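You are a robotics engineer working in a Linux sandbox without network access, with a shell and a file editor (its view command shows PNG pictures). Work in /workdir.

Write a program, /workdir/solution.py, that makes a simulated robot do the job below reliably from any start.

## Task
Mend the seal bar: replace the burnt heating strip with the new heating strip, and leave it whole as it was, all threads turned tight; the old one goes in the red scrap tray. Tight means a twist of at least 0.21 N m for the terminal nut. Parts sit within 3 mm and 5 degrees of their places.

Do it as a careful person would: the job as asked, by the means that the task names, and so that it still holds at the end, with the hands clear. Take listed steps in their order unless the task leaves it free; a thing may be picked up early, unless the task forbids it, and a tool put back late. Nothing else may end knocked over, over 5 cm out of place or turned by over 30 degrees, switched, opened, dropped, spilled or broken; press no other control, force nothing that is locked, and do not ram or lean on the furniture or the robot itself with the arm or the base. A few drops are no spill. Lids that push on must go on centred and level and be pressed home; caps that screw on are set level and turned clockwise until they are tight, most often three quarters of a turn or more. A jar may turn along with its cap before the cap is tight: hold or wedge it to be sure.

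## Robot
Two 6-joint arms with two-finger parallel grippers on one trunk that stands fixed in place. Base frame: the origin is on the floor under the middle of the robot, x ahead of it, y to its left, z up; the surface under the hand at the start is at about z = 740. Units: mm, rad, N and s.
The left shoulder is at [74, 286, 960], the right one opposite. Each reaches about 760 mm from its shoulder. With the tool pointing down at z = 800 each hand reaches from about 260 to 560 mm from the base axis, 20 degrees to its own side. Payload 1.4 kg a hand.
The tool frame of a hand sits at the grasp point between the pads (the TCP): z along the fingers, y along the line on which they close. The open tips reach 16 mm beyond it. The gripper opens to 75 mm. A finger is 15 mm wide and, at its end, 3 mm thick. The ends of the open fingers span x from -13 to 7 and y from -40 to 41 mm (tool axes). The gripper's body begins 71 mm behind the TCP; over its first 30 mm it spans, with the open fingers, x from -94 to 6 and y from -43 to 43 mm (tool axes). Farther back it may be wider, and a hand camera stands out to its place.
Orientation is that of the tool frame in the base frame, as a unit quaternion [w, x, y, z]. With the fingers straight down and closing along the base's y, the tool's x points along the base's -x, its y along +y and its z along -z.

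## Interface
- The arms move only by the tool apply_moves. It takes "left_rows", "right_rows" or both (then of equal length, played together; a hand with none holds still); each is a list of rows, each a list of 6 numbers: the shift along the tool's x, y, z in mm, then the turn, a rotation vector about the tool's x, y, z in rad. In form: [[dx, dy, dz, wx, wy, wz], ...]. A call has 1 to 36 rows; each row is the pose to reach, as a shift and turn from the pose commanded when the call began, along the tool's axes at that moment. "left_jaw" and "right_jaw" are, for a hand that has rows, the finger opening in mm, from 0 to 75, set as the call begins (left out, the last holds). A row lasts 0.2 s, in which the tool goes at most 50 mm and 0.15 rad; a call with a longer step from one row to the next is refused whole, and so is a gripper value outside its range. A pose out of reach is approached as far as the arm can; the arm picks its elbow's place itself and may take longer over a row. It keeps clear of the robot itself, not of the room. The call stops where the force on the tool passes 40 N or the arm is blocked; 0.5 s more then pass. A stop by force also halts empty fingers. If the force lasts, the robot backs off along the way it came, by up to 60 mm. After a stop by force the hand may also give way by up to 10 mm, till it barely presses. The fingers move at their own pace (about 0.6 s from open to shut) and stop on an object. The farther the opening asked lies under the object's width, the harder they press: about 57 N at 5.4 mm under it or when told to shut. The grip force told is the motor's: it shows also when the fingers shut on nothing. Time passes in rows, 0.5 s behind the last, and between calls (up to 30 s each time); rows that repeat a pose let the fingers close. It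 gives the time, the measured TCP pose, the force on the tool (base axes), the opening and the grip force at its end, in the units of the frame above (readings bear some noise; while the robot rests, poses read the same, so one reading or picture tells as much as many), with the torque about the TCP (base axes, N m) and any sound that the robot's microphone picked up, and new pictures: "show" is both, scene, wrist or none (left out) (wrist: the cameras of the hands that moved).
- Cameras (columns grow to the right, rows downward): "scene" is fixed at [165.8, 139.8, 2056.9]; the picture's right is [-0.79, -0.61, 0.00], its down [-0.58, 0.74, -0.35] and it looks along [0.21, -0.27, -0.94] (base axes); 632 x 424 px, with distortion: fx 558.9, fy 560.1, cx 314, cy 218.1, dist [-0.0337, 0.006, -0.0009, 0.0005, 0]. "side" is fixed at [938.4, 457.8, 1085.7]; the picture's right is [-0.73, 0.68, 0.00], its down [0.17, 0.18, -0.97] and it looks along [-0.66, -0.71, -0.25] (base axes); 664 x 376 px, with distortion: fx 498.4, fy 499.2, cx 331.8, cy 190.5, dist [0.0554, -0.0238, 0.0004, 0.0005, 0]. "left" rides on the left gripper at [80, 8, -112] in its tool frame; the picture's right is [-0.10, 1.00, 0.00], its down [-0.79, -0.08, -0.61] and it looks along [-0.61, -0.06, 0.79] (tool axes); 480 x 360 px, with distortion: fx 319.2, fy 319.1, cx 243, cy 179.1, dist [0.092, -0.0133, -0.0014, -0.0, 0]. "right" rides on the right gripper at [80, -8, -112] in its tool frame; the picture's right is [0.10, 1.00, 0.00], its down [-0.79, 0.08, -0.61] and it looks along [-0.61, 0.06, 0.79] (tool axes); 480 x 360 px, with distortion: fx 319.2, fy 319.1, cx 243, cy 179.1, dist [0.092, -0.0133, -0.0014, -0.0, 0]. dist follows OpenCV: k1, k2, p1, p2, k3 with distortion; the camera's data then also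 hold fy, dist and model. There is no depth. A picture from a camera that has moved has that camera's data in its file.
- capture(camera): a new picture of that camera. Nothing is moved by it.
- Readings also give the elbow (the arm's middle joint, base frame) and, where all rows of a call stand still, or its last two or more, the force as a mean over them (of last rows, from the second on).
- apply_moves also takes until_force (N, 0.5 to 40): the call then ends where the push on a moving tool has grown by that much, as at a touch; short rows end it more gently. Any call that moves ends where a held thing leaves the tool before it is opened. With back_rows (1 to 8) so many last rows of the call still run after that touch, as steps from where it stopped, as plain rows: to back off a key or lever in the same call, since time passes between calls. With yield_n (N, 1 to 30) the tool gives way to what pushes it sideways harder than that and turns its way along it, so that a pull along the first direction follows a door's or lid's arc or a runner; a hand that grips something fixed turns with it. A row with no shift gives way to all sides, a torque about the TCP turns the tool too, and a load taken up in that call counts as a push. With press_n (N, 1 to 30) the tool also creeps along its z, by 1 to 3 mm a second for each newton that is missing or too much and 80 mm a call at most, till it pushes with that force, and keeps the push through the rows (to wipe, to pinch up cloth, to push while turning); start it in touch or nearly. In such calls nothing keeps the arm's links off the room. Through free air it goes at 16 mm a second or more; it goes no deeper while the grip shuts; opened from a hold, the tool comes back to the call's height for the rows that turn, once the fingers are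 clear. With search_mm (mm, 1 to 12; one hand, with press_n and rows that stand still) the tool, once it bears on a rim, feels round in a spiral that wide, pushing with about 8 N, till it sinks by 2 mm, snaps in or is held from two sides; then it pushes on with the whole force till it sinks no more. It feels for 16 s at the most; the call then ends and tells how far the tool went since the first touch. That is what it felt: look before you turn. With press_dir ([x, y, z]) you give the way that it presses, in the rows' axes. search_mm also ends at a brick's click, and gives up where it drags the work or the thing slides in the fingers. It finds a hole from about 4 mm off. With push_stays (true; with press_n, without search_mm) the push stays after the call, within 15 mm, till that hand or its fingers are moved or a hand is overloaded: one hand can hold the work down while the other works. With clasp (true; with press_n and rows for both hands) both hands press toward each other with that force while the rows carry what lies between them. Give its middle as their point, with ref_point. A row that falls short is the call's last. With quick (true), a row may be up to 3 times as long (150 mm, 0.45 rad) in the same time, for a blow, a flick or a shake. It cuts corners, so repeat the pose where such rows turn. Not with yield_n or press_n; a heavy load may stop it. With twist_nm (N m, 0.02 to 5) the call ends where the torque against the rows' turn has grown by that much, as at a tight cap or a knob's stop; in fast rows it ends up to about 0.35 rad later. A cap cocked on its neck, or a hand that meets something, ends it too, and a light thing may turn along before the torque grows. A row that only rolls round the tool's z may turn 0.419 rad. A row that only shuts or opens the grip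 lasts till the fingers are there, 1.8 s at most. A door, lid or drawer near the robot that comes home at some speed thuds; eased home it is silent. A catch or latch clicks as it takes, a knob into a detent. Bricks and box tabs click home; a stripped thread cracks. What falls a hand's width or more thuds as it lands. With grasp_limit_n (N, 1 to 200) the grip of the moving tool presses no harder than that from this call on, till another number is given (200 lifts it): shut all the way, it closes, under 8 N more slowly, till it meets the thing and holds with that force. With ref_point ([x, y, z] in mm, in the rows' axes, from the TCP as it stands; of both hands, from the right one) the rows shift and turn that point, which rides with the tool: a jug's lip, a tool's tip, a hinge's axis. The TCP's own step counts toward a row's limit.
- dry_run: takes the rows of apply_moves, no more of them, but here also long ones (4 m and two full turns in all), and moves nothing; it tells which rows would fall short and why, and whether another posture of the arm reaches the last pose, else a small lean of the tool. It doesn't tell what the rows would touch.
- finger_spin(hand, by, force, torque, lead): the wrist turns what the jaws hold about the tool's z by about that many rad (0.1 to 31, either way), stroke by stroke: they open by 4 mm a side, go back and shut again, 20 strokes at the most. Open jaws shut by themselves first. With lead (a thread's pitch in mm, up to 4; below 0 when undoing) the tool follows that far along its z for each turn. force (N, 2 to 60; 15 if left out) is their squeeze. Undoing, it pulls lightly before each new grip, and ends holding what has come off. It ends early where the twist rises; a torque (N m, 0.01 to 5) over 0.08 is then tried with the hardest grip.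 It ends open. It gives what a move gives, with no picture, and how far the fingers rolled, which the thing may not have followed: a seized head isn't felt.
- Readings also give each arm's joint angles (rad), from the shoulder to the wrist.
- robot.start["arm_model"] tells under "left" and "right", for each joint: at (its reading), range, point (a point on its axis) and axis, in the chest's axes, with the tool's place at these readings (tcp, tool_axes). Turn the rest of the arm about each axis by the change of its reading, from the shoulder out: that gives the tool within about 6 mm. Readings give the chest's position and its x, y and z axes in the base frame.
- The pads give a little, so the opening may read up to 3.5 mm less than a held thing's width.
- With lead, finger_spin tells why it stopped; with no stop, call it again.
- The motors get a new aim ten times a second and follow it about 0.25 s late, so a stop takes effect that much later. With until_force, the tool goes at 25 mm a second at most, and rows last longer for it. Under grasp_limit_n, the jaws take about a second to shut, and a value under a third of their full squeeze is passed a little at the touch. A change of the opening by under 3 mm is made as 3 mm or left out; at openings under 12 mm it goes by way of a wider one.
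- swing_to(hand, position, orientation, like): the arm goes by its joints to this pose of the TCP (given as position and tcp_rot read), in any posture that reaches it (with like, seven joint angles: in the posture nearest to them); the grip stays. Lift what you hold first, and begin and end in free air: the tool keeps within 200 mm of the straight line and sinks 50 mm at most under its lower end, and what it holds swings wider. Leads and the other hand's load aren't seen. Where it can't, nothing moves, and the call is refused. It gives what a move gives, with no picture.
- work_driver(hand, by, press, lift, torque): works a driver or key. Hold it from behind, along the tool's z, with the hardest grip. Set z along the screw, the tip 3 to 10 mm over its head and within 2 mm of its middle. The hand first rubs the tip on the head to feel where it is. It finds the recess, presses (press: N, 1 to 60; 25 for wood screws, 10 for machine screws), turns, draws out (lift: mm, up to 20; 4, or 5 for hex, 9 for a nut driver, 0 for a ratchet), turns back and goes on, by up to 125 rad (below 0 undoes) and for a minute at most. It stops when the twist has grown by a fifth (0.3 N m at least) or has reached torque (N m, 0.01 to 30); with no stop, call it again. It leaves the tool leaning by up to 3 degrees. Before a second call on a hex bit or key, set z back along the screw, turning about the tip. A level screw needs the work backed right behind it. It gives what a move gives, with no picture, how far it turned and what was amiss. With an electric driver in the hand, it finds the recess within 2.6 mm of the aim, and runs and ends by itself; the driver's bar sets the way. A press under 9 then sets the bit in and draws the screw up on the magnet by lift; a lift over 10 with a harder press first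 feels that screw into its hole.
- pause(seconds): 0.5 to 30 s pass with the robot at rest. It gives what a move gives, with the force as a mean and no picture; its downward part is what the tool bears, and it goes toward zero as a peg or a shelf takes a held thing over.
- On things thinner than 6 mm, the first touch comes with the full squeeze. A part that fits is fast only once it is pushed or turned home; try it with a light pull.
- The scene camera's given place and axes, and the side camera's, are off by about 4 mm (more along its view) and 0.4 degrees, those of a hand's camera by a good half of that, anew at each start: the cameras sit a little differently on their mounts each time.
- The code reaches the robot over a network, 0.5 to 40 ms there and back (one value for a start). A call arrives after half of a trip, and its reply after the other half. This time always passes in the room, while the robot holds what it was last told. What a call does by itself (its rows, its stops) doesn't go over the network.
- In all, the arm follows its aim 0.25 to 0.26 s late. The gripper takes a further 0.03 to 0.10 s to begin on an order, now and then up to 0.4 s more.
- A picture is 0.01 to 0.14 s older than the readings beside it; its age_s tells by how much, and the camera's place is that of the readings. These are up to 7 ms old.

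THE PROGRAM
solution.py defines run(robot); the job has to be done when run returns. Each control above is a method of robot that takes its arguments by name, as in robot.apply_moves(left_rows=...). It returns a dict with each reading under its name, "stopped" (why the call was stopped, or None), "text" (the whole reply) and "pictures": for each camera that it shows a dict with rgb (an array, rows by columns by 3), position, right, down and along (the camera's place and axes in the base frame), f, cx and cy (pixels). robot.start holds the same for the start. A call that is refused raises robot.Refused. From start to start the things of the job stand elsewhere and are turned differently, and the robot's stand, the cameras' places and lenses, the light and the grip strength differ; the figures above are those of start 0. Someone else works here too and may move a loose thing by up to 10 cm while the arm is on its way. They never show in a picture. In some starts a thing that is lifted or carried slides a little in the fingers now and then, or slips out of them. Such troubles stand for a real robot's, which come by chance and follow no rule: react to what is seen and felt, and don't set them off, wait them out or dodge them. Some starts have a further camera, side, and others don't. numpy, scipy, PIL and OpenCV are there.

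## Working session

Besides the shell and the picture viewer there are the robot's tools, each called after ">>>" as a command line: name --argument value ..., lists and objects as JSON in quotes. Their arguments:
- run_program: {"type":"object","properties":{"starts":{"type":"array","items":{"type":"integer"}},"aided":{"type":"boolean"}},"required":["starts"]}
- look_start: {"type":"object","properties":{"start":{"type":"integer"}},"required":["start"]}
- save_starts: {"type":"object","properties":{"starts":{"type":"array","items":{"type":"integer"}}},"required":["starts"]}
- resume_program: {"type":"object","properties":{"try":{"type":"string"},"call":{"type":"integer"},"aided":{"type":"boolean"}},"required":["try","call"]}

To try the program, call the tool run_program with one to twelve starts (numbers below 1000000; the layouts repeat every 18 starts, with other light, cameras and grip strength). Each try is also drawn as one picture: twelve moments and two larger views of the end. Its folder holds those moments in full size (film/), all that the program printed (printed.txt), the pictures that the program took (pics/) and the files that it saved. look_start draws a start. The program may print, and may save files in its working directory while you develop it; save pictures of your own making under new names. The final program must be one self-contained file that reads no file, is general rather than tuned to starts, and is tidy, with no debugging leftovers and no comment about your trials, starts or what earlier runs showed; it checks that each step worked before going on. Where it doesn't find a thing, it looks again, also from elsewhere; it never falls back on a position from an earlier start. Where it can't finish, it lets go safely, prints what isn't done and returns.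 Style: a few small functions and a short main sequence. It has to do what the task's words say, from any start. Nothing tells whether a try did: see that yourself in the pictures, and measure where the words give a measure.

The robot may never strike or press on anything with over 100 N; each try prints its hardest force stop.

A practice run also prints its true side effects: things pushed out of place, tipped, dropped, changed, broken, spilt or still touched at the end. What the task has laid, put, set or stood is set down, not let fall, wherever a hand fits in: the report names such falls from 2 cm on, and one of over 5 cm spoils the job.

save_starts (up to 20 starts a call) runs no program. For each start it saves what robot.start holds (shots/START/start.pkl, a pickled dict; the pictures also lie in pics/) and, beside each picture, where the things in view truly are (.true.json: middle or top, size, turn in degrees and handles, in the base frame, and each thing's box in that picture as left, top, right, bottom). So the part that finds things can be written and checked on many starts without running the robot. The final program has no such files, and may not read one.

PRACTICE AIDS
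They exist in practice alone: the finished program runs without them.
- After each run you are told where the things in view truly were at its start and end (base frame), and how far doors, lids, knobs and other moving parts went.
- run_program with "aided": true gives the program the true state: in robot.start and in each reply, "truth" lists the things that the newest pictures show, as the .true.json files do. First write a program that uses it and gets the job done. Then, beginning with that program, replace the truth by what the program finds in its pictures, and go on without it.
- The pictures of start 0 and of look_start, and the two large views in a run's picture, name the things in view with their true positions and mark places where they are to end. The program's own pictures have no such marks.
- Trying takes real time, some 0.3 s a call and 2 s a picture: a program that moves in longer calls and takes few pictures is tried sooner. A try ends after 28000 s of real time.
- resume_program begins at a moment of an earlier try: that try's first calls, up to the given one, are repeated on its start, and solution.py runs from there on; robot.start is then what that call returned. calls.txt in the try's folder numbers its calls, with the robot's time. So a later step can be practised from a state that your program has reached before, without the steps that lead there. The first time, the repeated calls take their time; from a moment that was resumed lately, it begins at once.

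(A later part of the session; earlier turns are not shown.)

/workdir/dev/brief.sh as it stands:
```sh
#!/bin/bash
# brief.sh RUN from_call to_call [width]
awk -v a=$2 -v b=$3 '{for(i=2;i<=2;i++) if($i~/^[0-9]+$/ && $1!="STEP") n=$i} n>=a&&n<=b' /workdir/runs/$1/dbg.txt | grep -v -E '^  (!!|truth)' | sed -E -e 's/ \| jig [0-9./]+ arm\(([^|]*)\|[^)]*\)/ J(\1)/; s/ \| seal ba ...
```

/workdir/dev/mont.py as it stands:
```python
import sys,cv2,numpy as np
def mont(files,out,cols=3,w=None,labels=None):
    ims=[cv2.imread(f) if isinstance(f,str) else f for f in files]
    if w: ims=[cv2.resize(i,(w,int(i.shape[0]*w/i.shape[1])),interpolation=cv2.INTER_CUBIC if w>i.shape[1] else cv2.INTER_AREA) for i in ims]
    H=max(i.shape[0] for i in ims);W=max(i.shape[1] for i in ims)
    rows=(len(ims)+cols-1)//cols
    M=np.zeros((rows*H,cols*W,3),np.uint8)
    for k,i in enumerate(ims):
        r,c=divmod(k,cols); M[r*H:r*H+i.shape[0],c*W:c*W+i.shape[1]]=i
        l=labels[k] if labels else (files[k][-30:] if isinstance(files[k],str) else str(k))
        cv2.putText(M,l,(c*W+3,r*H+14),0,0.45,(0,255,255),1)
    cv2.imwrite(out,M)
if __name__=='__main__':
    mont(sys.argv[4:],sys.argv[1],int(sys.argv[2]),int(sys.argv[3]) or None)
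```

>>> run_program --starts '[180,199,218,237,257,276,298,318,337,357,368,394]'

```text
start 180: the program ran to its end; ended at 1185 s after 465 calls; force stops 0; side effects: none; picture: runs/049_start180/film.png
truly, at the start (base frame, mm): new heating strip middle [526.0, -239.0, 756.0], turned -132.0 degrees; non-stick cover middle [439.0, -206.0, 775.0], turned -135.0 degrees; end clamp middle [546.0, -99.0, 787.0], turned -135.0 degrees; end clamp middle [333.0, -312.0, 787.0], turned 45.0 degrees; terminal nut middle [551.0, -94.0, 802.0], turned -135.0 degrees; terminal nut middle [327.0, -317.0, 802.0], turned -135.0 degrees; scrap top [377.0, -72.0, 744.0], turned -139.0 degrees; red scrap tray middle [377.0, -72.0, 752.0], turned -139.0 degrees; seal bar middle [439.0, -206.0, 775.0], turned -135.0 degrees; strip rest middle [544.0, -256.0, 747.0], turned -132.0 degrees; leaflet middle [582.0, -495.0, 873.0], turned -142.0 degrees; figure six type block middle [81.0, -503.0, 761.0], turned -135.0 degrees; figure eight type block middle [128.0, -549.0, 761.0], turned -135.0 degrees; figure seven type block middle [175.0, -596.0, 761.0], turned -135.0 degrees; type tray middle [87.0, -544.0, 746.0], turned -135.0 degrees; slash type block middle [46.0, -538.0, 761.0], turned -135.0 degrees
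truly, at the end (base frame, mm): new heating strip middle [440.0, -205.0, 778.0], turned -135.0 degrees; non-stick cover middle [440.0, -205.0, 775.0], turned -135.0 degrees; end clamp middle [546.0, -99.0, 787.0], turned -136.0 degrees; end clamp middle [332.0, -312.0, 787.0], turned 45.0 degrees; terminal nut middle [552.0, -94.0, 802.0], turned -157.0 degrees; terminal nut middle [327.0, -317.0, 802.0], turned 139.0 degrees; burnt heating strip middle [381.0, -72.0, 746.0], turned -139.0 degrees; scrap top [381.0, -74.0, 744.0], turned -140.0 degrees; figure six type block middle [81.0, -503.0, 761.0], turned -135.0 degrees; dash type block middle [35.0, -456.0, 761.0], turned -135.0 degrees; slash type block middle [46.0, -538.0, 761.0], turned -135.0 degrees; figure eight type block middle [128.0, -549.0, 761.0], turned -135.0 degrees; slash type block middle [-1.0, -491.0, 761.0], turned -135.0 degrees; figure two type block middle [93.0, -585.0, 761.0], turned -135.0 degrees; type tray middle [87.0, -544.0, 746.0], turned -135.0 degrees; figure seven type block middle [175.0, -596.0, 761.0], turned -135.0 degrees
the end clamp is not seen at its place

start 199: the program ran to its end; ended at 1256 s after 508 calls; force stops 0; side effects: none; picture: runs/049_start199/film.png
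truly, at the start (base frame, mm): new heating strip middle [451.0, -179.0, 756.0], turned -130.0 degrees; non-stick cover middle [439.0, -64.0, 775.0], turned -135.0 degrees; end clamp middle [546.0, 42.0, 787.0], turned -135.0 degrees; end clamp middle [333.0, -171.0, 787.0], turned 45.0 degrees; terminal nut middle [551.0, 47.0, 802.0], turned -135.0 degrees; terminal nut middle [327.0, -176.0, 802.0], turned -135.0 degrees; scrap top [342.0, 28.0, 744.0], turned -135.0 degrees; red scrap tray middle [342.0, 28.0, 752.0], turned -135.0 degrees; seal bar middle [439.0, -64.0, 775.0], turned -135.0 degrees; strip rest middle [470.0, -195.0, 747.0], turned -130.0 degrees; figure six type block middle [81.0, -361.0, 761.0], turned -135.0 degrees; figure eight type block middle [128.0, -408.0, 761.0], turned -135.0 degrees; figure seven type block middle [175.0, -455.0, 761.0], turned -135.0 degrees; leaflet middle [641.0, -307.0, 873.0], turned -131.0 degrees; type tray middle [87.0, -402.0, 746.0], turned -135.0 degrees; figure two type block middle [93.0, -443.0, 761.0], turned -135.0 degrees
truly, at the end (base frame, mm): new heating strip middle [440.0, -65.0, 778.0], turned -135.0 degrees; non-stick cover middle [440.0, -65.0, 775.0], turned -135.0 degrees; end clamp middle [545.0, 42.0, 787.0], turned -136.0 degrees; end clamp middle [333.0, -171.0, 787.0], turned 43.0 degrees; terminal nut middle [551.0, 47.0, 802.0], turned 143.0 degrees; terminal nut middle [327.0, -176.0, 802.0], turned 147.0 degrees; burnt heating strip middle [342.0, 29.0, 746.0], turned -136.0 degrees; scrap top [340.0, 29.0, 744.0], turned -136.0 degrees; figure two type block middle [93.0, -443.0, 761.0], turned -135.0 degrees; figure four type block middle [139.0, -490.0, 761.0], turned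 -135.0 degrees; figure eight type block middle [128.0, -408.0, 761.0], turned -135.0 degrees; figure seven type block middle [175.0, -455.0, 761.0], turned -135.0 degrees; type tray middle [87.0, -402.0, 746.0], turned -135.0 degrees; figure six type block middle [81.0, -361.0, 761.0], turned -135.0 degrees; type holder middle [-98.0, -588.0, 761.0], turned -135.0 degrees; clamp frame middle [4.0, -690.0, 750.0], turned -135.0 degrees
the clamp has turned under the nut

start 218: the program ran to its end; ended at 1413 s after 588 calls; force stops 0; side effects: none; picture: runs/049_start218/film.png
truly, at the start (base frame, mm): new heating strip middle [434.0, -194.0, 756.0], turned -136.0 degrees; non-stick cover middle [368.0, -135.0, 775.0], turned -135.0 degrees; end clamp middle [475.0, -29.0, 787.0], turned -135.0 degrees; end clamp middle [262.0, -242.0, 787.0], turned 45.0 degrees; terminal nut middle [480.0, -23.0, 802.0], turned -135.0 degrees; terminal nut middle [257.0, -247.0, 802.0], turned -135.0 degrees; scrap top [300.0, -38.0, 744.0], turned -140.0 degrees; seal bar middle [368.0, -135.0, 775.0], turned -135.0 degrees; strip rest middle [452.0, -212.0, 747.0], turned -136.0 degrees; red scrap tray middle [300.0, -38.0, 752.0], turned -140.0 degrees; leaflet middle [638.0, -306.0, 873.0], turned -145.0 degrees
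truly, at the end (base frame, mm): new heating strip middle [368.0, -135.0, 778.0], turned -135.0 degrees; non-stick cover middle [368.0, -135.0, 775.0], turned -135.0 degrees; end clamp middle [475.0, -29.0, 787.0], turned -137.0 degrees; end clamp middle [260.0, -242.0, 787.0], turned 45.0 degrees; terminal nut middle [480.0, -24.0, 802.0], turned 129.0 degrees; terminal nut middle [256.0, -247.0, 802.0], turned 136.0 degrees; burnt heating strip middle [300.0, -36.0, 746.0], turned -139.0 degrees; scrap top [297.0, -36.0, 744.0], turned -139.0 degrees; figure eight type block middle [57.0, -479.0, 761.0], turned -135.0 degrees; figure seven type block middle [104.0, -525.0, 761.0], turned -135.0 degrees; figure two type block middle [22.0, -514.0, 761.0], turned -135.0 degrees; figure four type block middle [68.0, -561.0, 761.0], turned -135.0 degrees; type tray middle [16.0, -473.0, 746.0], turned -135.0 degrees; frame nut middle [-155.0, -460.0, 748.0], turned 45.0 degrees; type holder middle [-169.0, -658.0, 761.0], turned -135.0 degrees; clamp frame middle [-67.0, -761.0, 750.0], turned -135.0 degrees
stopped in row 5 (left hand): the held thing left the tool; the commanded pose is now the measured one
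the terminal nut is not seen at its place
stopped in row 6 (right hand): the held thing left the tool; the commanded pose is now the measured one

start 237: the program ran to its end; ended at 1120 s after 442 calls; force stops 0; side effects: none; picture: runs/049_start237/film.png
truly, at the start (base frame, mm): new heating strip middle [423.0, -275.0, 756.0], turned -139.0 degrees; non-stick cover middle [368.0, -206.0, 775.0], turned -135.0 degrees; end clamp middle [475.0, -99.0, 787.0], turned -135.0 degrees; end clamp middle [262.0, -312.0, 787.0], turned 45.0 degrees; terminal nut middle [480.0, -94.0, 802.0], turned -135.0 degrees; terminal nut middle [257.0, -318.0, 802.0], turned -135.0 degrees; scrap top [294.0, -117.0, 744.0], turned -142.0 degrees; seal bar middle [368.0, -206.0, 775.0], turned -135.0 degrees; strip rest middle [440.0, -294.0, 747.0], turned -139.0 degrees; red scrap tray middle [294.0, -117.0, 752.0], turned -142.0 degrees; leaflet middle [584.0, -421.0, 873.0], turned -137.0 degrees; figure seven type block middle [104.0, -596.0, 761.0], turned -135.0 degrees; figure six type block middle [10.0, -503.0, 761.0], turned -135.0 degrees; type tray middle [16.0, -544.0, 746.0], turned -135.0 degrees
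truly, at the end (base frame, mm): new heating strip middle [368.0, -206.0, 778.0], turned -135.0 degrees; non-stick cover middle [367.0, -206.0, 775.0], turned -135.0 degrees; end clamp middle [475.0, -100.0, 787.0], turned -135.0 degrees; end clamp middle [261.0, -312.0, 787.0], turned 45.0 degrees; terminal nut middle [480.0, -95.0, 802.0], turned 136.0 degrees; terminal nut middle [256.0, -318.0, 802.0], turned 165.0 degrees; burnt heating strip middle [292.0, -121.0, 746.0], turned -143.0 degrees; scrap top [296.0, -120.0, 744.0], turned -143.0 degrees; figure six type block middle [10.0, -503.0, 761.0], turned -135.0 degrees; figure eight type block middle [57.0, -549.0, 761.0], turned -135.0 degrees; slash type block middle [-25.0, -538.0, 761.0], turned -135.0 degrees; figure two type block middle [22.0, -585.0, 761.0], turned -135.0 degrees; figure seven type block middle [104.0, -596.0, 761.0], turned -135.0 degrees; type tray middle [16.0, -544.0, 746.0], turned -135.0 degrees; slash type block middle [-72.0, -491.0, 761.0], turned -135.0 degrees; figure four type block middle [68.0, -631.0, 761.0], turned -135.0 degrees

start 257: the program ran to its end; ended at 1085 s after 433 calls; force stops 0; side effects: none; picture: runs/049_start257/film.png
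truly, at the start (base frame, mm): new heating strip middle [436.0, 105.0, 756.0], turned -92.0 degrees; non-stick cover middle [356.0, 115.0, 775.0], turned -90.0 degrees; end clamp middle [356.0, 266.0, 787.0], turned -90.0 degrees; end clamp middle [356.0, -35.0, 787.0], turned 90.0 degrees; terminal nut middle [356.0, 273.0, 802.0], turned -90.0 degrees; terminal nut middle [356.0, -43.0, 802.0], turned -90.0 degrees; scrap top [238.0, -4.0, 744.0], turned -79.0 degrees; slash type block middle [313.0, -398.0, 761.0], turned -90.0 degrees; figure six type block middle [313.0, -348.0, 761.0], turned -90.0 degrees; slash type block middle [247.0, -398.0, 761.0], turned -90.0 degrees; dash type block middle [247.0, -348.0, 761.0], turned -90.0 degrees; figure two type block middle [379.0, -398.0, 761.0], turned -90.0 degrees; figure eight type block middle [379.0, -348.0, 761.0], turned -90.0 degrees; type tray middle [346.0, -373.0, 746.0], turned -90.0 degrees; figure four type block middle [445.0, -398.0, 761.0], turned -90.0 degrees; figure seven type block middle [445.0, -348.0, 761.0], turned -90.0 degrees
truly, at the end (base frame, mm): new heating strip middle [357.0, 114.0, 778.0], turned -90.0 degrees; non-stick cover middle [356.0, 113.0, 775.0], turned -90.0 degrees; end clamp middle [357.0, 266.0, 787.0], turned -92.0 degrees; end clamp middle [356.0, -36.0, 787.0], turned 90.0 degrees; terminal nut middle [184.0, 269.0, 748.0], turned -84.0 degrees; terminal nut middle [356.0, -43.0, 802.0], turned -154.0 degrees; burnt heating strip middle [239.0, -2.0, 746.0], turned -79.0 degrees; scrap top [237.0, -4.0, 744.0], turned -80.0 degrees; frame nut middle [216.0, -485.0, 748.0], turned 90.0 degrees; slash type block middle [247.0, -398.0, 761.0], turned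 -90.0 degrees; seal bar middle [356.0, 115.0, 775.0], turned -90.0 degrees; dash type block middle [247.0, -348.0, 761.0], turned -90.0 degrees; slash type block middle [313.0, -398.0, 761.0], turned -90.0 degrees; figure six type block middle [313.0, -348.0, 761.0], turned -90.0 degrees; strip rest middle [461.0, 104.0, 747.0], turned -92.0 degrees; red scrap tray middle [237.0, -4.0, 752.0], turned -80.0 degrees
the terminal nut is not seen at its place
neither arm can pick up the terminal nut
neither arm can pick up the terminal nut
neither arm can pick up the terminal nut
neither arm can pick up the terminal nut
neither arm can pick up the terminal nut
neither arm can pick up the terminal nut
neither arm can pick up the terminal nut
giving up after 8 attempts; not done: put a nut back, tighten it

start 276: the program ran to its end; ended at 1239 s after 534 calls; force stops 0; side effects: none; picture: runs/049_start276/film.png
truly, at the start (base frame, mm): new heating strip middle [537.0, -245.0, 756.0], turned -132.0 degrees; non-stick cover middle [510.0, -135.0, 775.0], turned -135.0 degrees; end clamp middle [616.0, -29.0, 787.0], turned -135.0 degrees; end clamp middle [403.0, -242.0, 787.0], turned 45.0 degrees; terminal nut middle [622.0, -23.0, 802.0], turned -135.0 degrees; terminal nut middle [398.0, -247.0, 802.0], turned -135.0 degrees; scrap top [457.0, 7.0, 744.0], turned -137.0 degrees; seal bar middle [510.0, -135.0, 775.0], turned -135.0 degrees; strip rest middle [556.0, -261.0, 747.0], turned -132.0 degrees; figure eight type block middle [199.0, -479.0, 761.0], turned -135.0 degrees; dash type block middle [105.0, -385.0, 761.0], turned -135.0 degrees; figure seven type block middle [245.0, -525.0, 761.0], turned -135.0 degrees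; red scrap tray middle [457.0, 7.0, 752.0], turned -137.0 degrees; type tray middle [158.0, -473.0, 746.0], turned -135.0 degrees; figure two type block middle [163.0, -514.0, 761.0], turned -135.0 degrees; figure four type block middle [210.0, -561.0, 761.0], turned -135.0 degrees
truly, at the end (base frame, mm): new heating strip middle [510.0, -136.0, 778.0], turned -135.0 degrees; non-stick cover middle [511.0, -136.0, 775.0], turned -135.0 degrees; end clamp middle [616.0, -28.0, 787.0], turned -135.0 degrees; end clamp middle [403.0, -242.0, 787.0], turned 45.0 degrees; terminal nut middle [622.0, -24.0, 802.0], turned 44.0 degrees; terminal nut middle [398.0, -247.0, 802.0], turned 180.0 degrees; burnt heating strip middle [460.0, 7.0, 746.0], turned -136.0 degrees; scrap top [458.0, 8.0, 744.0], turned -137.0 degrees; slash type block middle [117.0, -467.0, 761.0], turned -135.0 degrees; figure two type block middle [163.0, -514.0, 761.0], turned -135.0 degrees; dash type block middle [105.0, -385.0, 761.0], turned -135.0 degrees; figure eight type block middle [199.0, -479.0, 761.0], turned -135.0 degrees; type tray middle [158.0, -473.0, 746.0], turned -135.0 degrees; figure four type block middle [210.0, -561.0, 761.0], turned -135.0 degrees; figure seven type block middle [245.0, -525.0, 761.0], turned -135.0 degrees; type holder middle [-28.0, -658.0, 761.0], turned -135.0 degrees

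start 298: the program ran to its end; ended at 1225 s after 470 calls; force stops 0; side effects: none; picture: runs/049_start298/film.png
truly, at the start (base frame, mm): new heating strip middle [484.0, 61.0, 756.0], turned -90.0 degrees; non-stick cover middle [406.0, -35.0, 775.0], turned -90.0 degrees; end clamp middle [406.0, 115.0, 787.0], turned -90.0 degrees; end clamp middle [406.0, -185.0, 787.0], turned 90.0 degrees; terminal nut middle [406.0, 123.0, 802.0], turned -90.0 degrees; terminal nut middle [406.0, -193.0, 802.0], turned -90.0 degrees; scrap top [296.0, -76.0, 744.0], turned -90.0 degrees; dash type block middle [297.0, -498.0, 761.0], turned -90.0 degrees; figure six type block middle [363.0, -498.0, 761.0], turned -90.0 degrees; slash type block middle [297.0, -548.0, 761.0], turned -90.0 degrees; slash type block middle [363.0, -548.0, 761.0], turned -90.0 degrees; figure eight type block middle [429.0, -498.0, 761.0], turned -90.0 degrees; type tray middle [396.0, -523.0, 746.0], turned -90.0 degrees; figure two type block middle [429.0, -548.0, 761.0], turned -90.0 degrees; frame nut middle [266.0, -635.0, 748.0], turned 90.0 degrees; figure seven type block middle [495.0, -498.0, 761.0], turned -90.0 degrees
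truly, at the end (base frame, mm): new heating strip middle [407.0, -35.0, 778.0], turned -90.0 degrees; non-stick cover middle [408.0, -34.0, 775.0], turned -90.0 degrees; end clamp middle [407.0, 116.0, 787.0], turned -90.0 degrees; end clamp middle [407.0, -186.0, 787.0], turned 89.0 degrees; terminal nut middle [407.0, 123.0, 802.0], turned -152.0 degrees; terminal nut middle [406.0, -193.0, 802.0], turned -149.0 degrees; burnt heating strip middle [297.0, -75.0, 746.0], turned -90.0 degrees; scrap top [296.0, -76.0, 744.0], turned -90.0 degrees; dash type block middle [297.0, -498.0, 761.0], turned -90.0 degrees; slash type block middle [297.0, -548.0, 761.0], turned -90.0 degrees; frame nut middle [266.0, -635.0, 748.0], turned 90.0 degrees; figure six type block middle [363.0, -498.0, 761.0], turned -90.0 degrees; slash type block middle [363.0, -548.0, 761.0], turned -90.0 degrees; type tray middle [396.0, -523.0, 746.0], turned -90.0 degrees; figure eight type block middle [429.0, -498.0, 761.0], turned -90.0 degrees; figure two type block middle [429.0, -548.0, 761.0], turned -90.0 degrees
the end clamp is not seen at its place

start 318: the program ran to its end; ended at 1174 s after 463 calls; force stops 0; side effects: none; picture: runs/049_start318/film.png
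truly, at the start (base frame, mm): new heating strip middle [603.0, 47.0, 756.0], turned -78.0 degrees; non-stick cover middle [506.0, -35.0, 775.0], turned -90.0 degrees; end clamp middle [506.0, 115.0, 787.0], turned -90.0 degrees; end clamp middle [506.0, -185.0, 787.0], turned 90.0 degrees; terminal nut middle [506.0, 123.0, 802.0], turned -90.0 degrees; terminal nut middle [506.0, -193.0, 802.0], turned -90.0 degrees; scrap top [370.0, -81.0, 744.0], turned -90.0 degrees; dash type block middle [397.0, -498.0, 761.0], turned -90.0 degrees; slash type block middle [397.0, -548.0, 761.0], turned -90.0 degrees; figure six type block middle [463.0, -498.0, 761.0], turned -90.0 degrees; slash type block middle [463.0, -548.0, 761.0], turned -90.0 degrees; frame nut middle [366.0, -635.0, 748.0], turned 90.0 degrees; type tray middle [496.0, -523.0, 746.0], turned -90.0 degrees; red scrap tray middle [370.0, -81.0, 752.0], turned -90.0 degrees; figure eight type block middle [529.0, -498.0, 761.0], turned -90.0 degrees; figure two type block middle [529.0, -548.0, 761.0], turned -90.0 degrees
truly, at the end (base frame, mm): new heating strip middle [506.0, -36.0, 778.0], turned -90.0 degrees; non-stick cover middle [506.0, -37.0, 775.0], turned -90.0 degrees; end clamp middle [505.0, 115.0, 787.0], turned -89.0 degrees; end clamp middle [506.0, -187.0, 787.0], turned 90.0 degrees; terminal nut middle [505.0, 123.0, 802.0], turned -154.0 degrees; terminal nut middle [505.0, -193.0, 802.0], turned 78.0 degrees; burnt heating strip middle [372.0, -83.0, 746.0], turned -90.0 degrees; scrap top [374.0, -81.0, 744.0], turned -89.0 degrees; dash type block middle [397.0, -498.0, 761.0], turned -90.0 degrees; slash type block middle [397.0, -548.0, 761.0], turned -90.0 degrees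; frame nut middle [366.0, -635.0, 748.0], turned 90.0 degrees; figure six type block middle [463.0, -498.0, 761.0], turned -90.0 degrees; slash type block middle [463.0, -548.0, 761.0], turned -90.0 degrees

start 337: the program ran to its end; ended at 1163 s after 464 calls; force stops 0; side effects: none; picture: runs/049_start337/film.png
truly, at the start (base frame, mm): new heating strip middle [494.0, -194.0, 756.0], turned -137.0 degrees; non-stick cover middle [439.0, -135.0, 775.0], turned -135.0 degrees; end clamp middle [546.0, -29.0, 787.0], turned -135.0 degrees; end clamp middle [333.0, -242.0, 787.0], turned 45.0 degrees; terminal nut middle [551.0, -23.0, 802.0], turned -135.0 degrees; terminal nut middle [327.0, -247.0, 802.0], turned -135.0 degrees; burnt heating strip middle [439.0, -135.0, 778.0], turned -135.0 degrees; scrap top [316.0, -110.0, 744.0], turned -131.0 degrees; red scrap tray middle [316.0, -110.0, 752.0], turned -131.0 degrees; seal bar middle [439.0, -135.0, 775.0], turned -135.0 degrees; strip rest middle [511.0, -213.0, 747.0], turned -137.0 degrees; leaflet middle [601.0, -418.0, 873.0], turned -125.0 degrees; figure seven type block middle [175.0, -525.0, 761.0], turned -135.0 degrees; type tray middle [87.0, -473.0, 746.0], turned -135.0 degrees; figure four type block middle [139.0, -561.0, 761.0], turned -135.0 degrees
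truly, at the end (base frame, mm): new heating strip middle [440.0, -135.0, 778.0], turned -135.0 degrees; non-stick cover middle [440.0, -135.0, 775.0], turned -135.0 degrees; end clamp middle [546.0, -28.0, 787.0], turned -135.0 degrees; end clamp middle [333.0, -242.0, 787.0], turned 45.0 degrees; terminal nut middle [552.0, -24.0, 802.0], turned 93.0 degrees; terminal nut middle [328.0, -247.0, 802.0], turned 167.0 degrees; burnt heating strip middle [316.0, -109.0, 746.0], turned -131.0 degrees; scrap top [316.0, -110.0, 744.0], turned -131.0 degrees; figure two type block middle [93.0, -514.0, 761.0], turned -135.0 degrees; figure eight type block middle [128.0, -479.0, 761.0], turned -135.0 degrees; slash type block middle [46.0, -467.0, 761.0], turned -135.0 degrees; figure four type block middle [139.0, -561.0, 761.0], turned -135.0 degrees; figure seven type block middle [175.0, -525.0, 761.0], turned -135.0 degrees; type tray middle [87.0, -473.0, 746.0], turned -135.0 degrees; type holder middle [-98.0, -658.0, 761.0], turned -135.0 degrees; clamp frame middle [4.0, -761.0, 750.0], turned -135.0 degrees

start 357: the program ran to its end; ended at 1207 s after 512 calls; force stops 0; side effects: none; picture: runs/049_start357/film.png
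truly, at the start (base frame, mm): new heating strip middle [596.0, -240.0, 756.0], turned -127.0 degrees; non-stick cover middle [474.0, -171.0, 775.0], turned -135.0 degrees; end clamp middle [581.0, -64.0, 787.0], turned -135.0 degrees; end clamp middle [368.0, -277.0, 787.0], turned 45.0 degrees; terminal nut middle [586.0, -59.0, 802.0], turned -135.0 degrees; terminal nut middle [363.0, -282.0, 802.0], turned -135.0 degrees; burnt heating strip middle [474.0, -171.0, 778.0], turned -135.0 degrees; scrap top [456.0, -1.0, 744.0], turned -130.0 degrees; seal bar middle [474.0, -171.0, 775.0], turned -135.0 degrees; red scrap tray middle [456.0, -1.0, 752.0], turned -130.0 degrees; strip rest middle [616.0, -255.0, 747.0], turned -127.0 degrees; figure six type block middle [117.0, -467.0, 761.0], turned -135.0 degrees; figure eight type block middle [163.0, -514.0, 761.0], turned -135.0 degrees; figure seven type block middle [210.0, -561.0, 761.0], turned -135.0 degrees; type tray middle [122.0, -508.0, 746.0], turned -135.0 degrees; slash type block middle [81.0, -503.0, 761.0], turned -135.0 degrees
truly, at the end (base frame, mm): new heating strip middle [474.0, -171.0, 778.0], turned -135.0 degrees; non-stick cover middle [475.0, -172.0, 775.0], turned -135.0 degrees; end clamp middle [581.0, -65.0, 787.0], turned -136.0 degrees; end clamp middle [367.0, -278.0, 787.0], turned 45.0 degrees; terminal nut middle [586.0, -60.0, 802.0], turned 10.0 degrees; terminal nut middle [362.0, -282.0, 802.0], turned 177.0 degrees; burnt heating strip middle [451.0, 2.0, 746.0], turned -130.0 degrees; scrap top [453.0, 3.0, 744.0], turned -130.0 degrees; slash type block middle [81.0, -503.0, 761.0], turned -135.0 degrees; figure six type block middle [117.0, -467.0, 761.0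], turned -135.0 degrees; figure two type block middle [128.0, -549.0, 761.0], turned -135.0 degrees; figure eight type block middle [163.0, -514.0, 761.0], turned -135.0 degrees; type tray middle [122.0, -508.0, 746.0], turned -135.0 degrees; figure four type block middle [175.0, -596.0, 761.0], turned -135.0 degrees; figure seven type block middle [210.0, -561.0, 761.0], turned -135.0 degrees; frame nut middle [-49.0, -496.0, 748.0], turned 45.0 degrees
the fingers missed the nut
the terminal nut is not seen at its place

start 368: the program ran to its end; ended at 1281 s after 520 calls; force stops 0; side effects: none; picture: runs/049_start368/film.png
truly, at the start (base frame, mm): new heating strip middle [470.0, -163.0, 756.0], turned -134.0 degrees; non-stick cover middle [439.0, -64.0, 775.0], turned -135.0 degrees; end clamp middle [546.0, 42.0, 787.0], turned -135.0 degrees; end clamp middle [333.0, -171.0, 787.0], turned 45.0 degrees; terminal nut middle [551.0, 47.0, 802.0], turned -135.0 degrees; terminal nut middle [327.0, -176.0, 802.0], turned -135.0 degrees; burnt heating strip middle [439.0, -64.0, 778.0], turned -135.0 degrees; scrap top [409.0, 74.0, 744.0], turned -138.0 degrees; red scrap tray middle [409.0, 74.0, 752.0], turned -138.0 degrees; seal bar middle [439.0, -64.0, 775.0], turned -135.0 degrees; strip rest middle [488.0, -181.0, 747.0], turned -134.0 degrees; leaflet middle [662.0, -247.0, 873.0], turned -134.0 degrees; figure seven type block middle [175.0, -455.0, 761.0], turned -135.0 degrees; type tray middle [87.0, -402.0, 746.0], turned -135.0 degrees
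truly, at the end (base frame, mm): new heating strip middle [439.0, -65.0, 778.0], turned -135.0 degrees; non-stick cover middle [439.0, -64.0, 775.0], turned -135.0 degrees; end clamp middle [546.0, 42.0, 787.0], turned -135.0 degrees; end clamp middle [332.0, -171.0, 787.0], turned 44.0 degrees; terminal nut middle [551.0, 47.0, 802.0], turned 132.0 degrees; terminal nut middle [327.0, -176.0, 802.0], turned 43.0 degrees; burnt heating strip middle [409.0, 72.0, 746.0], turned -137.0 degrees; scrap top [412.0, 71.0, 744.0], turned -137.0 degrees; figure four type block middle [139.0, -490.0, 761.0], turned -135.0 degrees; figure seven type block middle [175.0, -455.0, 761.0], turned -135.0 degrees; type tray middle [87.0, -402.0, 746.0], turned -135.0 degrees; type holder middle [-98.0, -588.0, 761.0], turned -135.0 degrees; clamp frame middle [4.0, -690.0, 750.0], turned -135.0 degrees; red scrap tray middle [412.0, 71.0, 752.0], turned -137.0 degrees; leaflet middle [145.0, -831.0, 873.0], turned -135.0 degrees
stopped in row 8 (right hand): the held thing left the tool; the commanded pose is now the measured one

start 394: the program ran to its end; ended at 1170 s after 478 calls; force stops 0; side effects: none; picture: runs/049_start394/film.png
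truly, at the start (base frame, mm): new heating strip middle [479.0, -227.0, 756.0], turned -141.0 degrees; non-stick cover middle [368.0, -206.0, 775.0], turned -135.0 degrees; end clamp middle [475.0, -99.0, 787.0], turned -135.0 degrees; end clamp middle [262.0, -312.0, 787.0], turned 45.0 degrees; terminal nut middle [480.0, -94.0, 802.0], turned -135.0 degrees; terminal nut middle [257.0, -318.0, 802.0], turned -135.0 degrees; burnt heating strip middle [368.0, -206.0, 778.0], turned -135.0 degrees; scrap top [359.0, -60.0, 744.0], turned -137.0 degrees; seal bar middle [368.0, -206.0, 775.0], turned -135.0 degrees; red scrap tray middle [359.0, -60.0, 752.0], turned -137.0 degrees; strip rest middle [495.0, -247.0, 747.0], turned -141.0 degrees; leaflet middle [519.0, -480.0, 873.0], turned -136.0 degrees; figure seven type block middle [104.0, -596.0, 761.0], turned -135.0 degrees; figure six type block middle [10.0, -503.0, 761.0], turned -135.0 degrees
truly, at the end (base frame, mm): new heating strip middle [368.0, -207.0, 778.0], turned -135.0 degrees; non-stick cover middle [370.0, -207.0, 775.0], turned -135.0 degrees; end clamp middle [476.0, -100.0, 787.0], turned -134.0 degrees; end clamp middle [261.0, -313.0, 787.0], turned 43.0 degrees; terminal nut middle [480.0, -95.0, 802.0], turned 177.0 degrees; terminal nut middle [256.0, -318.0, 802.0], turned 146.0 degrees; burnt heating strip middle [361.0, -63.0, 746.0], turned -138.0 degrees; scrap top [362.0, -63.0, 744.0], turned -138.0 degrees; figure eight type block middle [57.0, -549.0, 761.0], turned -135.0 degrees; figure six type block middle [10.0, -503.0, 761.0], turned -135.0 degrees; figure seven type block middle [104.0, -596.0, 761.0], turned -135.0 degrees; figure two type block middle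 [22.0, -585.0, 761.0], turned -135.0 degrees; slash type block middle [-25.0, -538.0, 761.0], turned -135.0 degrees; type tray middle [16.0, -544.0, 746.0], turned -135.0 degrees; figure four type block middle [68.0, -631.0, 761.0], turned -135.0 degrees; frame nut middle [-155.0, -531.0, 748.0], turned 45.0 degrees
the end clamp is not seen at its place
```

View /workdir/runs/049_start257/film.png

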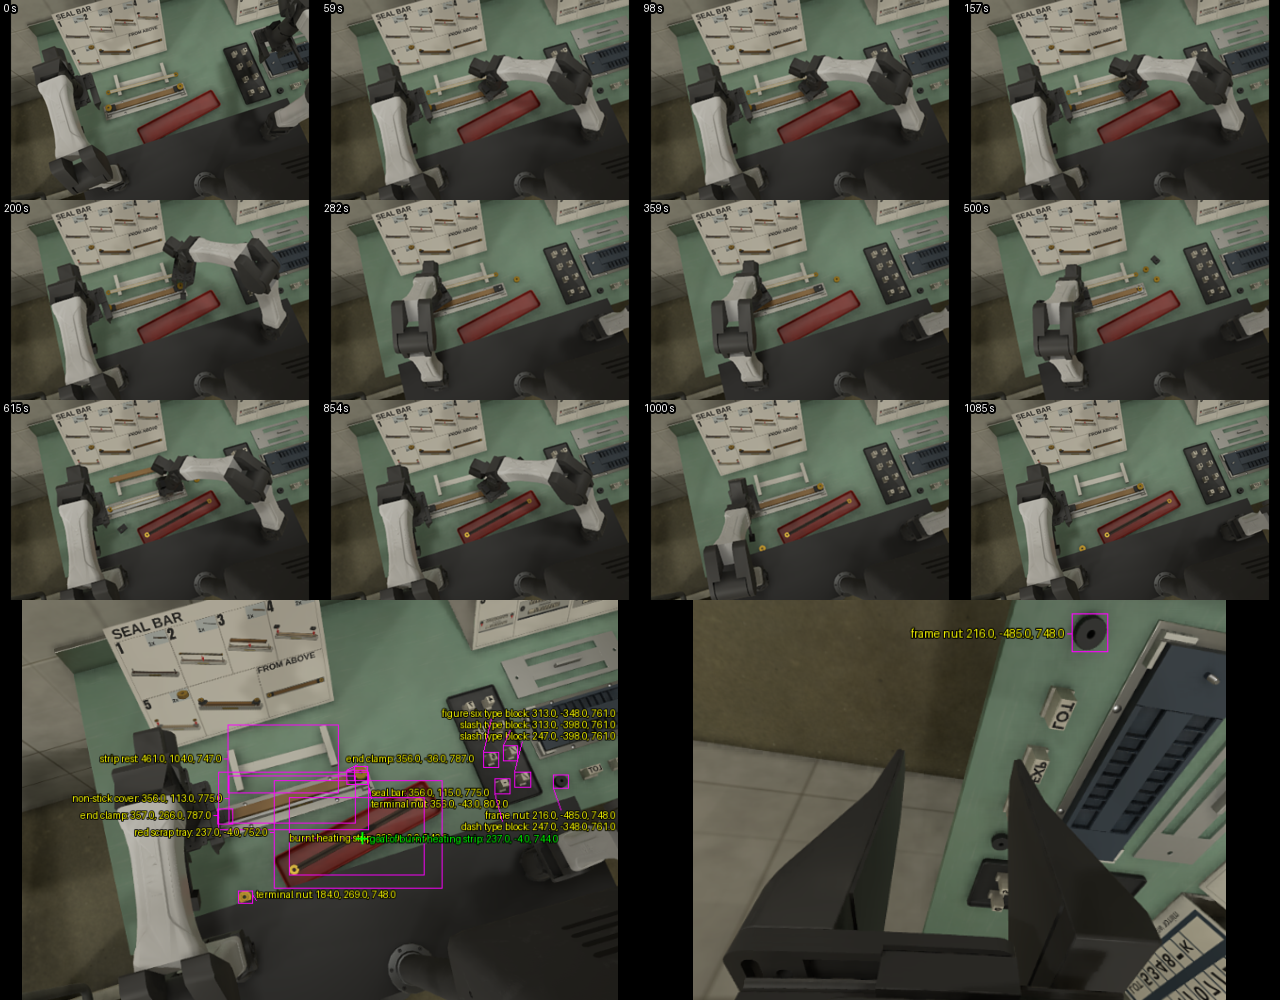

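```bash
cd /workdir; cp dev/main.py dev/main_049.py; cat dev/t68.py dev/t51.py; ls runs/049_start257/pics | tail -12; df -h /workdir | tail -1
```

```text
from t51 import *
import os
from multiprocessing import Pool
dbg.OUT=open('/dev/null','w');dbg.R=type('X',(),dict(n=0))
def ck(run,k):
    for f in glob.glob(f'/workdir/runs/{run}/ck_*.pkl'):
        kk,B=pickle.load(open(f,'rb'))
        if kk==k: return refresh(B)
def two(run):
    B=ck(run,1);B.arms=ck(run,9).arms;rng=np.random.default_rng(1)
    def transfer(part,support,places):
        H=B.heights(part);c,A,g,turn,k=B.plan(part,support,places);T=part.place@turn@g;t=A.effort(T,H)+B.crowding(part,T)
        part.place=support.place@places[k];B.mounted=[p for p in B.mounted if p is not part]
        info.append((c,t,'%s%s%.0f:%.1f'%(A.side[0],'x'*int(abs(g[0,1])>.5),np.degrees(np.arcsin(-g[2,0])),c)))
    info=[];B.transfer=transfer
    for p in B.nuts+B.clamps+[B.cover]: B.park(p)
    B.old.place=B.tray.place
    B.refit(B.new);B.refit(B.cover)
    out=[run+' '+' '.join(i[2] for i in info)]
    for part in B.clamps+B.nuts:
        home=part.place;res=[];bad=[]
        H=B.heights(part);free=distance_transform_edt(H>TABLE)*CELL<12
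        for t in range(200):
            a=rng.uniform(0,6.3);d=rng.uniform(50,100)*(t>0)
            P=flat(d*np.cos(a),d*np.sin(a))@home@flat(yaw=rng.uniform(-.5,.5)*(t>0))
            if not all(free[cell_of(p)] for p in carry(P,[(0,0,0),(10,0,0)])): continue
            part.place=P;info=[]
            try:
                B.refit(part);res.append('%d'%min(9,info[0][1])+'r'*(len(info)>1))
                if info[0][0]>8: bad.append('(%d %d %d)'%(*P[:2,3],yaw_of(P))+'>'.join(i[2] for i in info))
            except Mishap: res.append('X');bad.append('(%d %d %d)X'%(*P[:2,3],yaw_of(P)))
            if len(res)>=(12 if part in B.clamps else 5): break
        out.append('  %s %s %4.0f %s %s'%(part.name[-4:],home[:2,3].round(),yaw_of(home),''.join(res),' '.join(bad)))
        part.place=B.bar.place@part.seat;B.mounted.append(part)
    return '\n'.join(out)
if __name__=='__main__':
    with Pool(2) as p:
        for o in p.imap(two,[os.path.basename(d) for d in sorted(glob.glob('/workdir/runs/%s_*'%sys.argv[1]))]): print(o,flush=True)
import sys,pickle,time,glob
sys.path.insert(0,'/workdir/dev')
import dbg,main
from dbg import *
import importlib.util
np.set_printoptions(precision=2)
def load(run,k=0):
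    f=sorted(glob.glob(f'/workdir/runs/{run}/ck_*.pkl'),key=lambda s:int(s.split('ck_')[1][:-4]))[k]
    return pickle.load(open(f,'rb'))[1]
if __name__=='__main__':
    dbg.OUT=sys.stdout
    B=load('040_start114')
    H=B.heights();nut=B.nuts[0]
    for off in (0,10,16,22,28,34):
        for A in B.arms:
            A.errors=Errors()
            q=np.array([.45,1.3,.6,.85,1.5,0])*[1 if A.side=='right' else -1,1,1,1,1,1]
            A.errors.learn(A.state(q),np.r_[-off*.9,-off*.44,0,0,0,0],np.eye(6)*1e-6)
        t=time.time()
        A,g=B.sweep(nut,1);print(off,A.side,len(g),np.degrees(np.arccos(-g[0][2,2])),np.array([A.effort(pose(nut.place[:3,3])@x,H) for x in g]),time.time()-t)
        nut.place=pose(nut.place[:3,3])
456_left.json
456_left.png
460_left.json
460_left.png
463_scene.json
463_scene.png
466_left.json
466_left.png
470_right.json
470_right.png
472_right.json
472_right.png
/dev/vda        252G  8.5G   73G  11% /
```

```bash
cd /workdir; python dev/mont.py view/m1.jpg 3 560 runs/049_start257/pics/{460_left,463_scene,466_left,470_right,472_right}.png; ls -d runs/04[478]*_start* | while read d; do n=${d##*start}; echo -n "$((n%18)):${d#runs/} "; done; echo; tail -25 runs/049_start257/calls.txt | cut -c1-150 | tr '\n' ';'
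```

```text
14:044_start140 15:044_start141 16:044_start142 17:044_start143 0:044_start144 1:044_start145 3:044_start147 5:044_start149 6:044_start150 10:044_start154 12:044_start156 13:044_start157 12:047_start10110 15:047_start11211 13:047_start1201 0:047_start12312 16:047_start2302 1:047_start3403 4:047_start4504 7:047_start5605 10:047_start6706 13:047_start7807 16:047_start8908 9:047_start9009 2:048_start20000 5:048_start20003 6:048_start20004 8:048_start20006 11:048_start20009 14:048_start20012 4:048_start22 0:048_start31014 4:048_start40 3:048_start42015 6:048_start53016 9:048_start64017 
409 997.6 s apply_moves;410 997.6 s capture;411 998.6 s apply_moves;412 1000.2 s apply_moves;413 1000.2 s capture;414 1001.7 s apply_moves;415 1003.5 s apply_moves;416 1003.5 s capture;417 1005.0 s apply_moves;418 1007.0 s apply_moves;419 1007.0 s capture;420 1039.3 s apply_moves;421 1044.0 s apply_moves;422 1047.2 s apply_moves;423 1047.2 s capture;424 1055.8 s apply_moves;425 1055.8 s capture;426 1065.8 s apply_moves;427 1067.9 s apply_moves;428 1070.0 s apply_moves;429 1072.1 s apply_moves;430 1074.2 s apply_moves;431 1076.2 s apply_moves;432 1078.3 s apply_moves;433 1084.7 s apply_moves;
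```

View /workdir/view/m1.jpg

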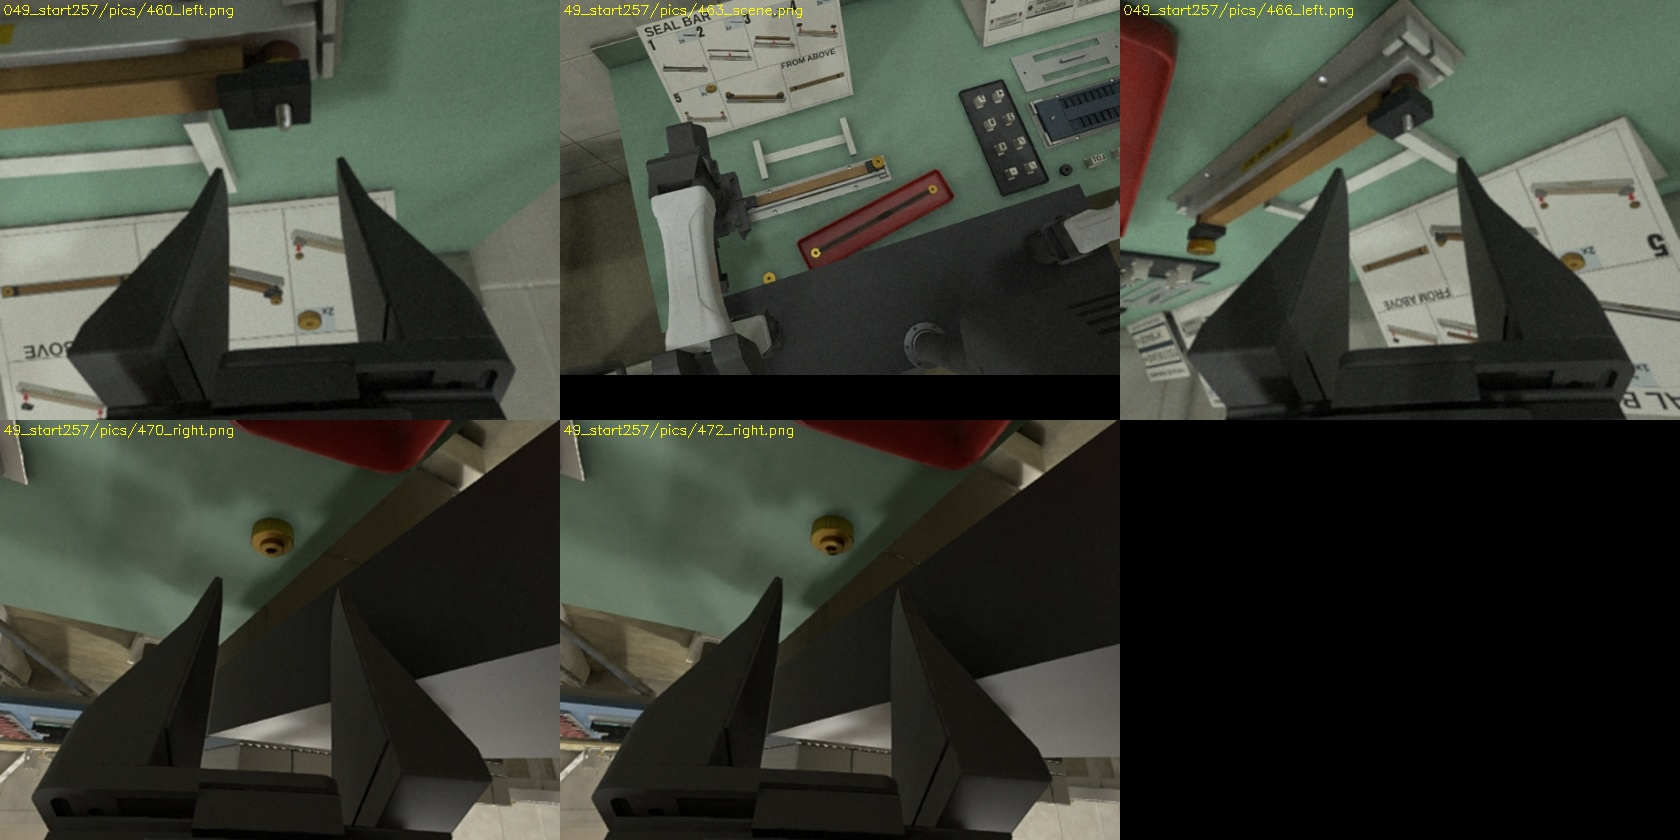

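```bash
cd /workdir; ls runs/049_start257/pics/*.png | tail -14 | tr '\n' ' '; python dev/mont.py view/m1.jpg 3 640 $(ls runs/049_start257/pics/*.png | tail -10 | head -6); sed -n 395,413p runs/049_start257/calls.txt | tr '\n' ';'; dev/brief.sh 048_start20012 475 520 170
```

```text
runs/049_start257/pics/383_right.png runs/049_start257/pics/385_right.png runs/049_start257/pics/431_right.png runs/049_start257/pics/435_left.png runs/049_start257/pics/437_left.png runs/049_start257/pics/441_left.png runs/049_start257/pics/443_left.png runs/049_start257/pics/445_left.png runs/049_start257/pics/456_left.png runs/049_start257/pics/460_left.png runs/049_start257/pics/463_scene.png runs/049_start257/pics/466_left.png runs/049_start257/pics/470_right.png runs/049_start257/pics/472_right.png 395 972.3 s capture;396 975.5 s apply_moves;397 975.5 s capture;398 977.4 s apply_moves;399 977.4 s capture;400 980.1 s apply_moves;401 982.3 s apply_moves;402 984.3 s apply_moves;403 986.2 s apply_moves;404 988.2 s apply_moves;405 990.2 s apply_moves;406 992.1 s apply_moves;407 994.3 s apply_moves;408 996.5 s apply_moves;409 997.6 s apply_moves;410 997.6 s capture;411 998.6 s apply_moves;412 1000.2 s apply_moves;413 1000.2 s capture; look 475 J(-0.7 -0.5 -2.1)| terminal 0.68 -0.7 -0.9 0.4 -0.0° | end clamp 0.77 -0.0 -0.4 0.0 -0.2°
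STEP 13 put a nut back n=475 t=0
 plan 0.4s cost 0.5 right lean 0 grip [-1.2 0. 17.2] to [ 318.9 -174.7 794. ] 15
 plan 0.3s cost 0.5 right lean 0 grip [-1.2 0. 17.2] to [ 318.9 -174.7 794. ] 15
 look 480 J(5.6 1.2 0)| terminal 0.69 0.4 0.3 0.0 1.1°
 look 482 J(-0.6 -0.8 1.4)| terminal 0.72 -0.5 -0.2 0.0 -0.2°
 move 483 r (-1.2 -4.2 -0.0|-0.6 0.1 1.2) F [-0.1 -0.5 1.8] M 0.04 jaw 45.1
 move 484 r F [-0.1 -0.1 2. ] M 0.01 jaw 26.7
 move 485 r (-1.6 -2.0 0.3|-0.4 0.4 0.8) F [-0.5 -1. -2.4] M -0.06 jaw 26.6
 look 486 J(-0.4 0.8 -0.3)| load 0.48/0.65(-2.1 0.2 4.4|0.1 -2.6 -0)
 look 488 J(0.8 -1.5 -0.6)| load 0.57/0.56(0.1 0.2 -0.1|0.0 -0.0 -0) at [-163.2 -1.3 92.7]
 look 490 J(-0.3 -0.1 -0.3)| load 0.64/0.65(0.2 0.2 -0.1|0.0 -0.0 -0) at [-164.1 -0.8 71.1]
 at [-2.1 3.2 -4.3] 
 at [-1. -5.4 -1.5] 
 at [-2.2 -1.9 -1.4] 
 at [-3.2 -5.7 -1.5] 
 at [-0.2 -0.8 -1.6] 
 at [-3.7 -3.5 -1.2] 
 at [ 0.8 -4.9 -1.4] 
 at [-1.8 -0.6 -1.3] 
 at [-4.7 -7.2 -5.6] 
 at [ 1.3 -2. -1.3] 
 at [-6.6 -2.2 -5.8] 
 move 502 r (-3.3 -4.6 2.7|-0.8 0.5 1.2) F [-3. -1.4 2.7] M 0.07 jaw 26.6
 held 503 | load 0.64/0.68(0.3 0.1 -0.3|0.0 -0.1 -0)
 at [-6.3 -2.8 5.4] 
 MISHAP 506 the terminal nut is not seen at its place pin<look<let_go
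 look 506 J(0.3 -0.5 -0.4)| terminal 0.05
 move 507 r F [ 0. 0.3 -1.2] M 0.01 jaw 43.5
 changes 509 terminal nut 0.84 [ 252. -247.] 11 | 0.44 [ 318. -193.] 11 | 0.39 [ 411. -193.] 11
 look 512 J(3.1 1.2 -1.1)
 pin 512 | terminal 0.70 -0.5 -1.5 0.0 -0.0° [ 250.9 -251.7 756. ] yaw 171 z-axis [ 0 0 -100] {U55 T42 E50 D62} [([551,47,802],138,0),([260,-250,748],130,180)]
 look 515 J(1.0 -0.2 1.1)
 pin 515 | terminal 0.76 -0.5 -1.3 0.0 0.3° [ 250.9 -251.1 756. ] yaw 72 z-axis [ 0 0 -100] {U58 T36 E49 D74} [([551,47,802],138,0),([260,-250,748],130,180)]
 tumble right lean -30 -> 48 to [ 353.9 -256.1 757.1] yaw 135 z-axis [ 69 69 -21]
 look 520 J(-0.6 2.2 0.7)| terminal 0.82 1.1 1.4 0.0 -0.1°
```

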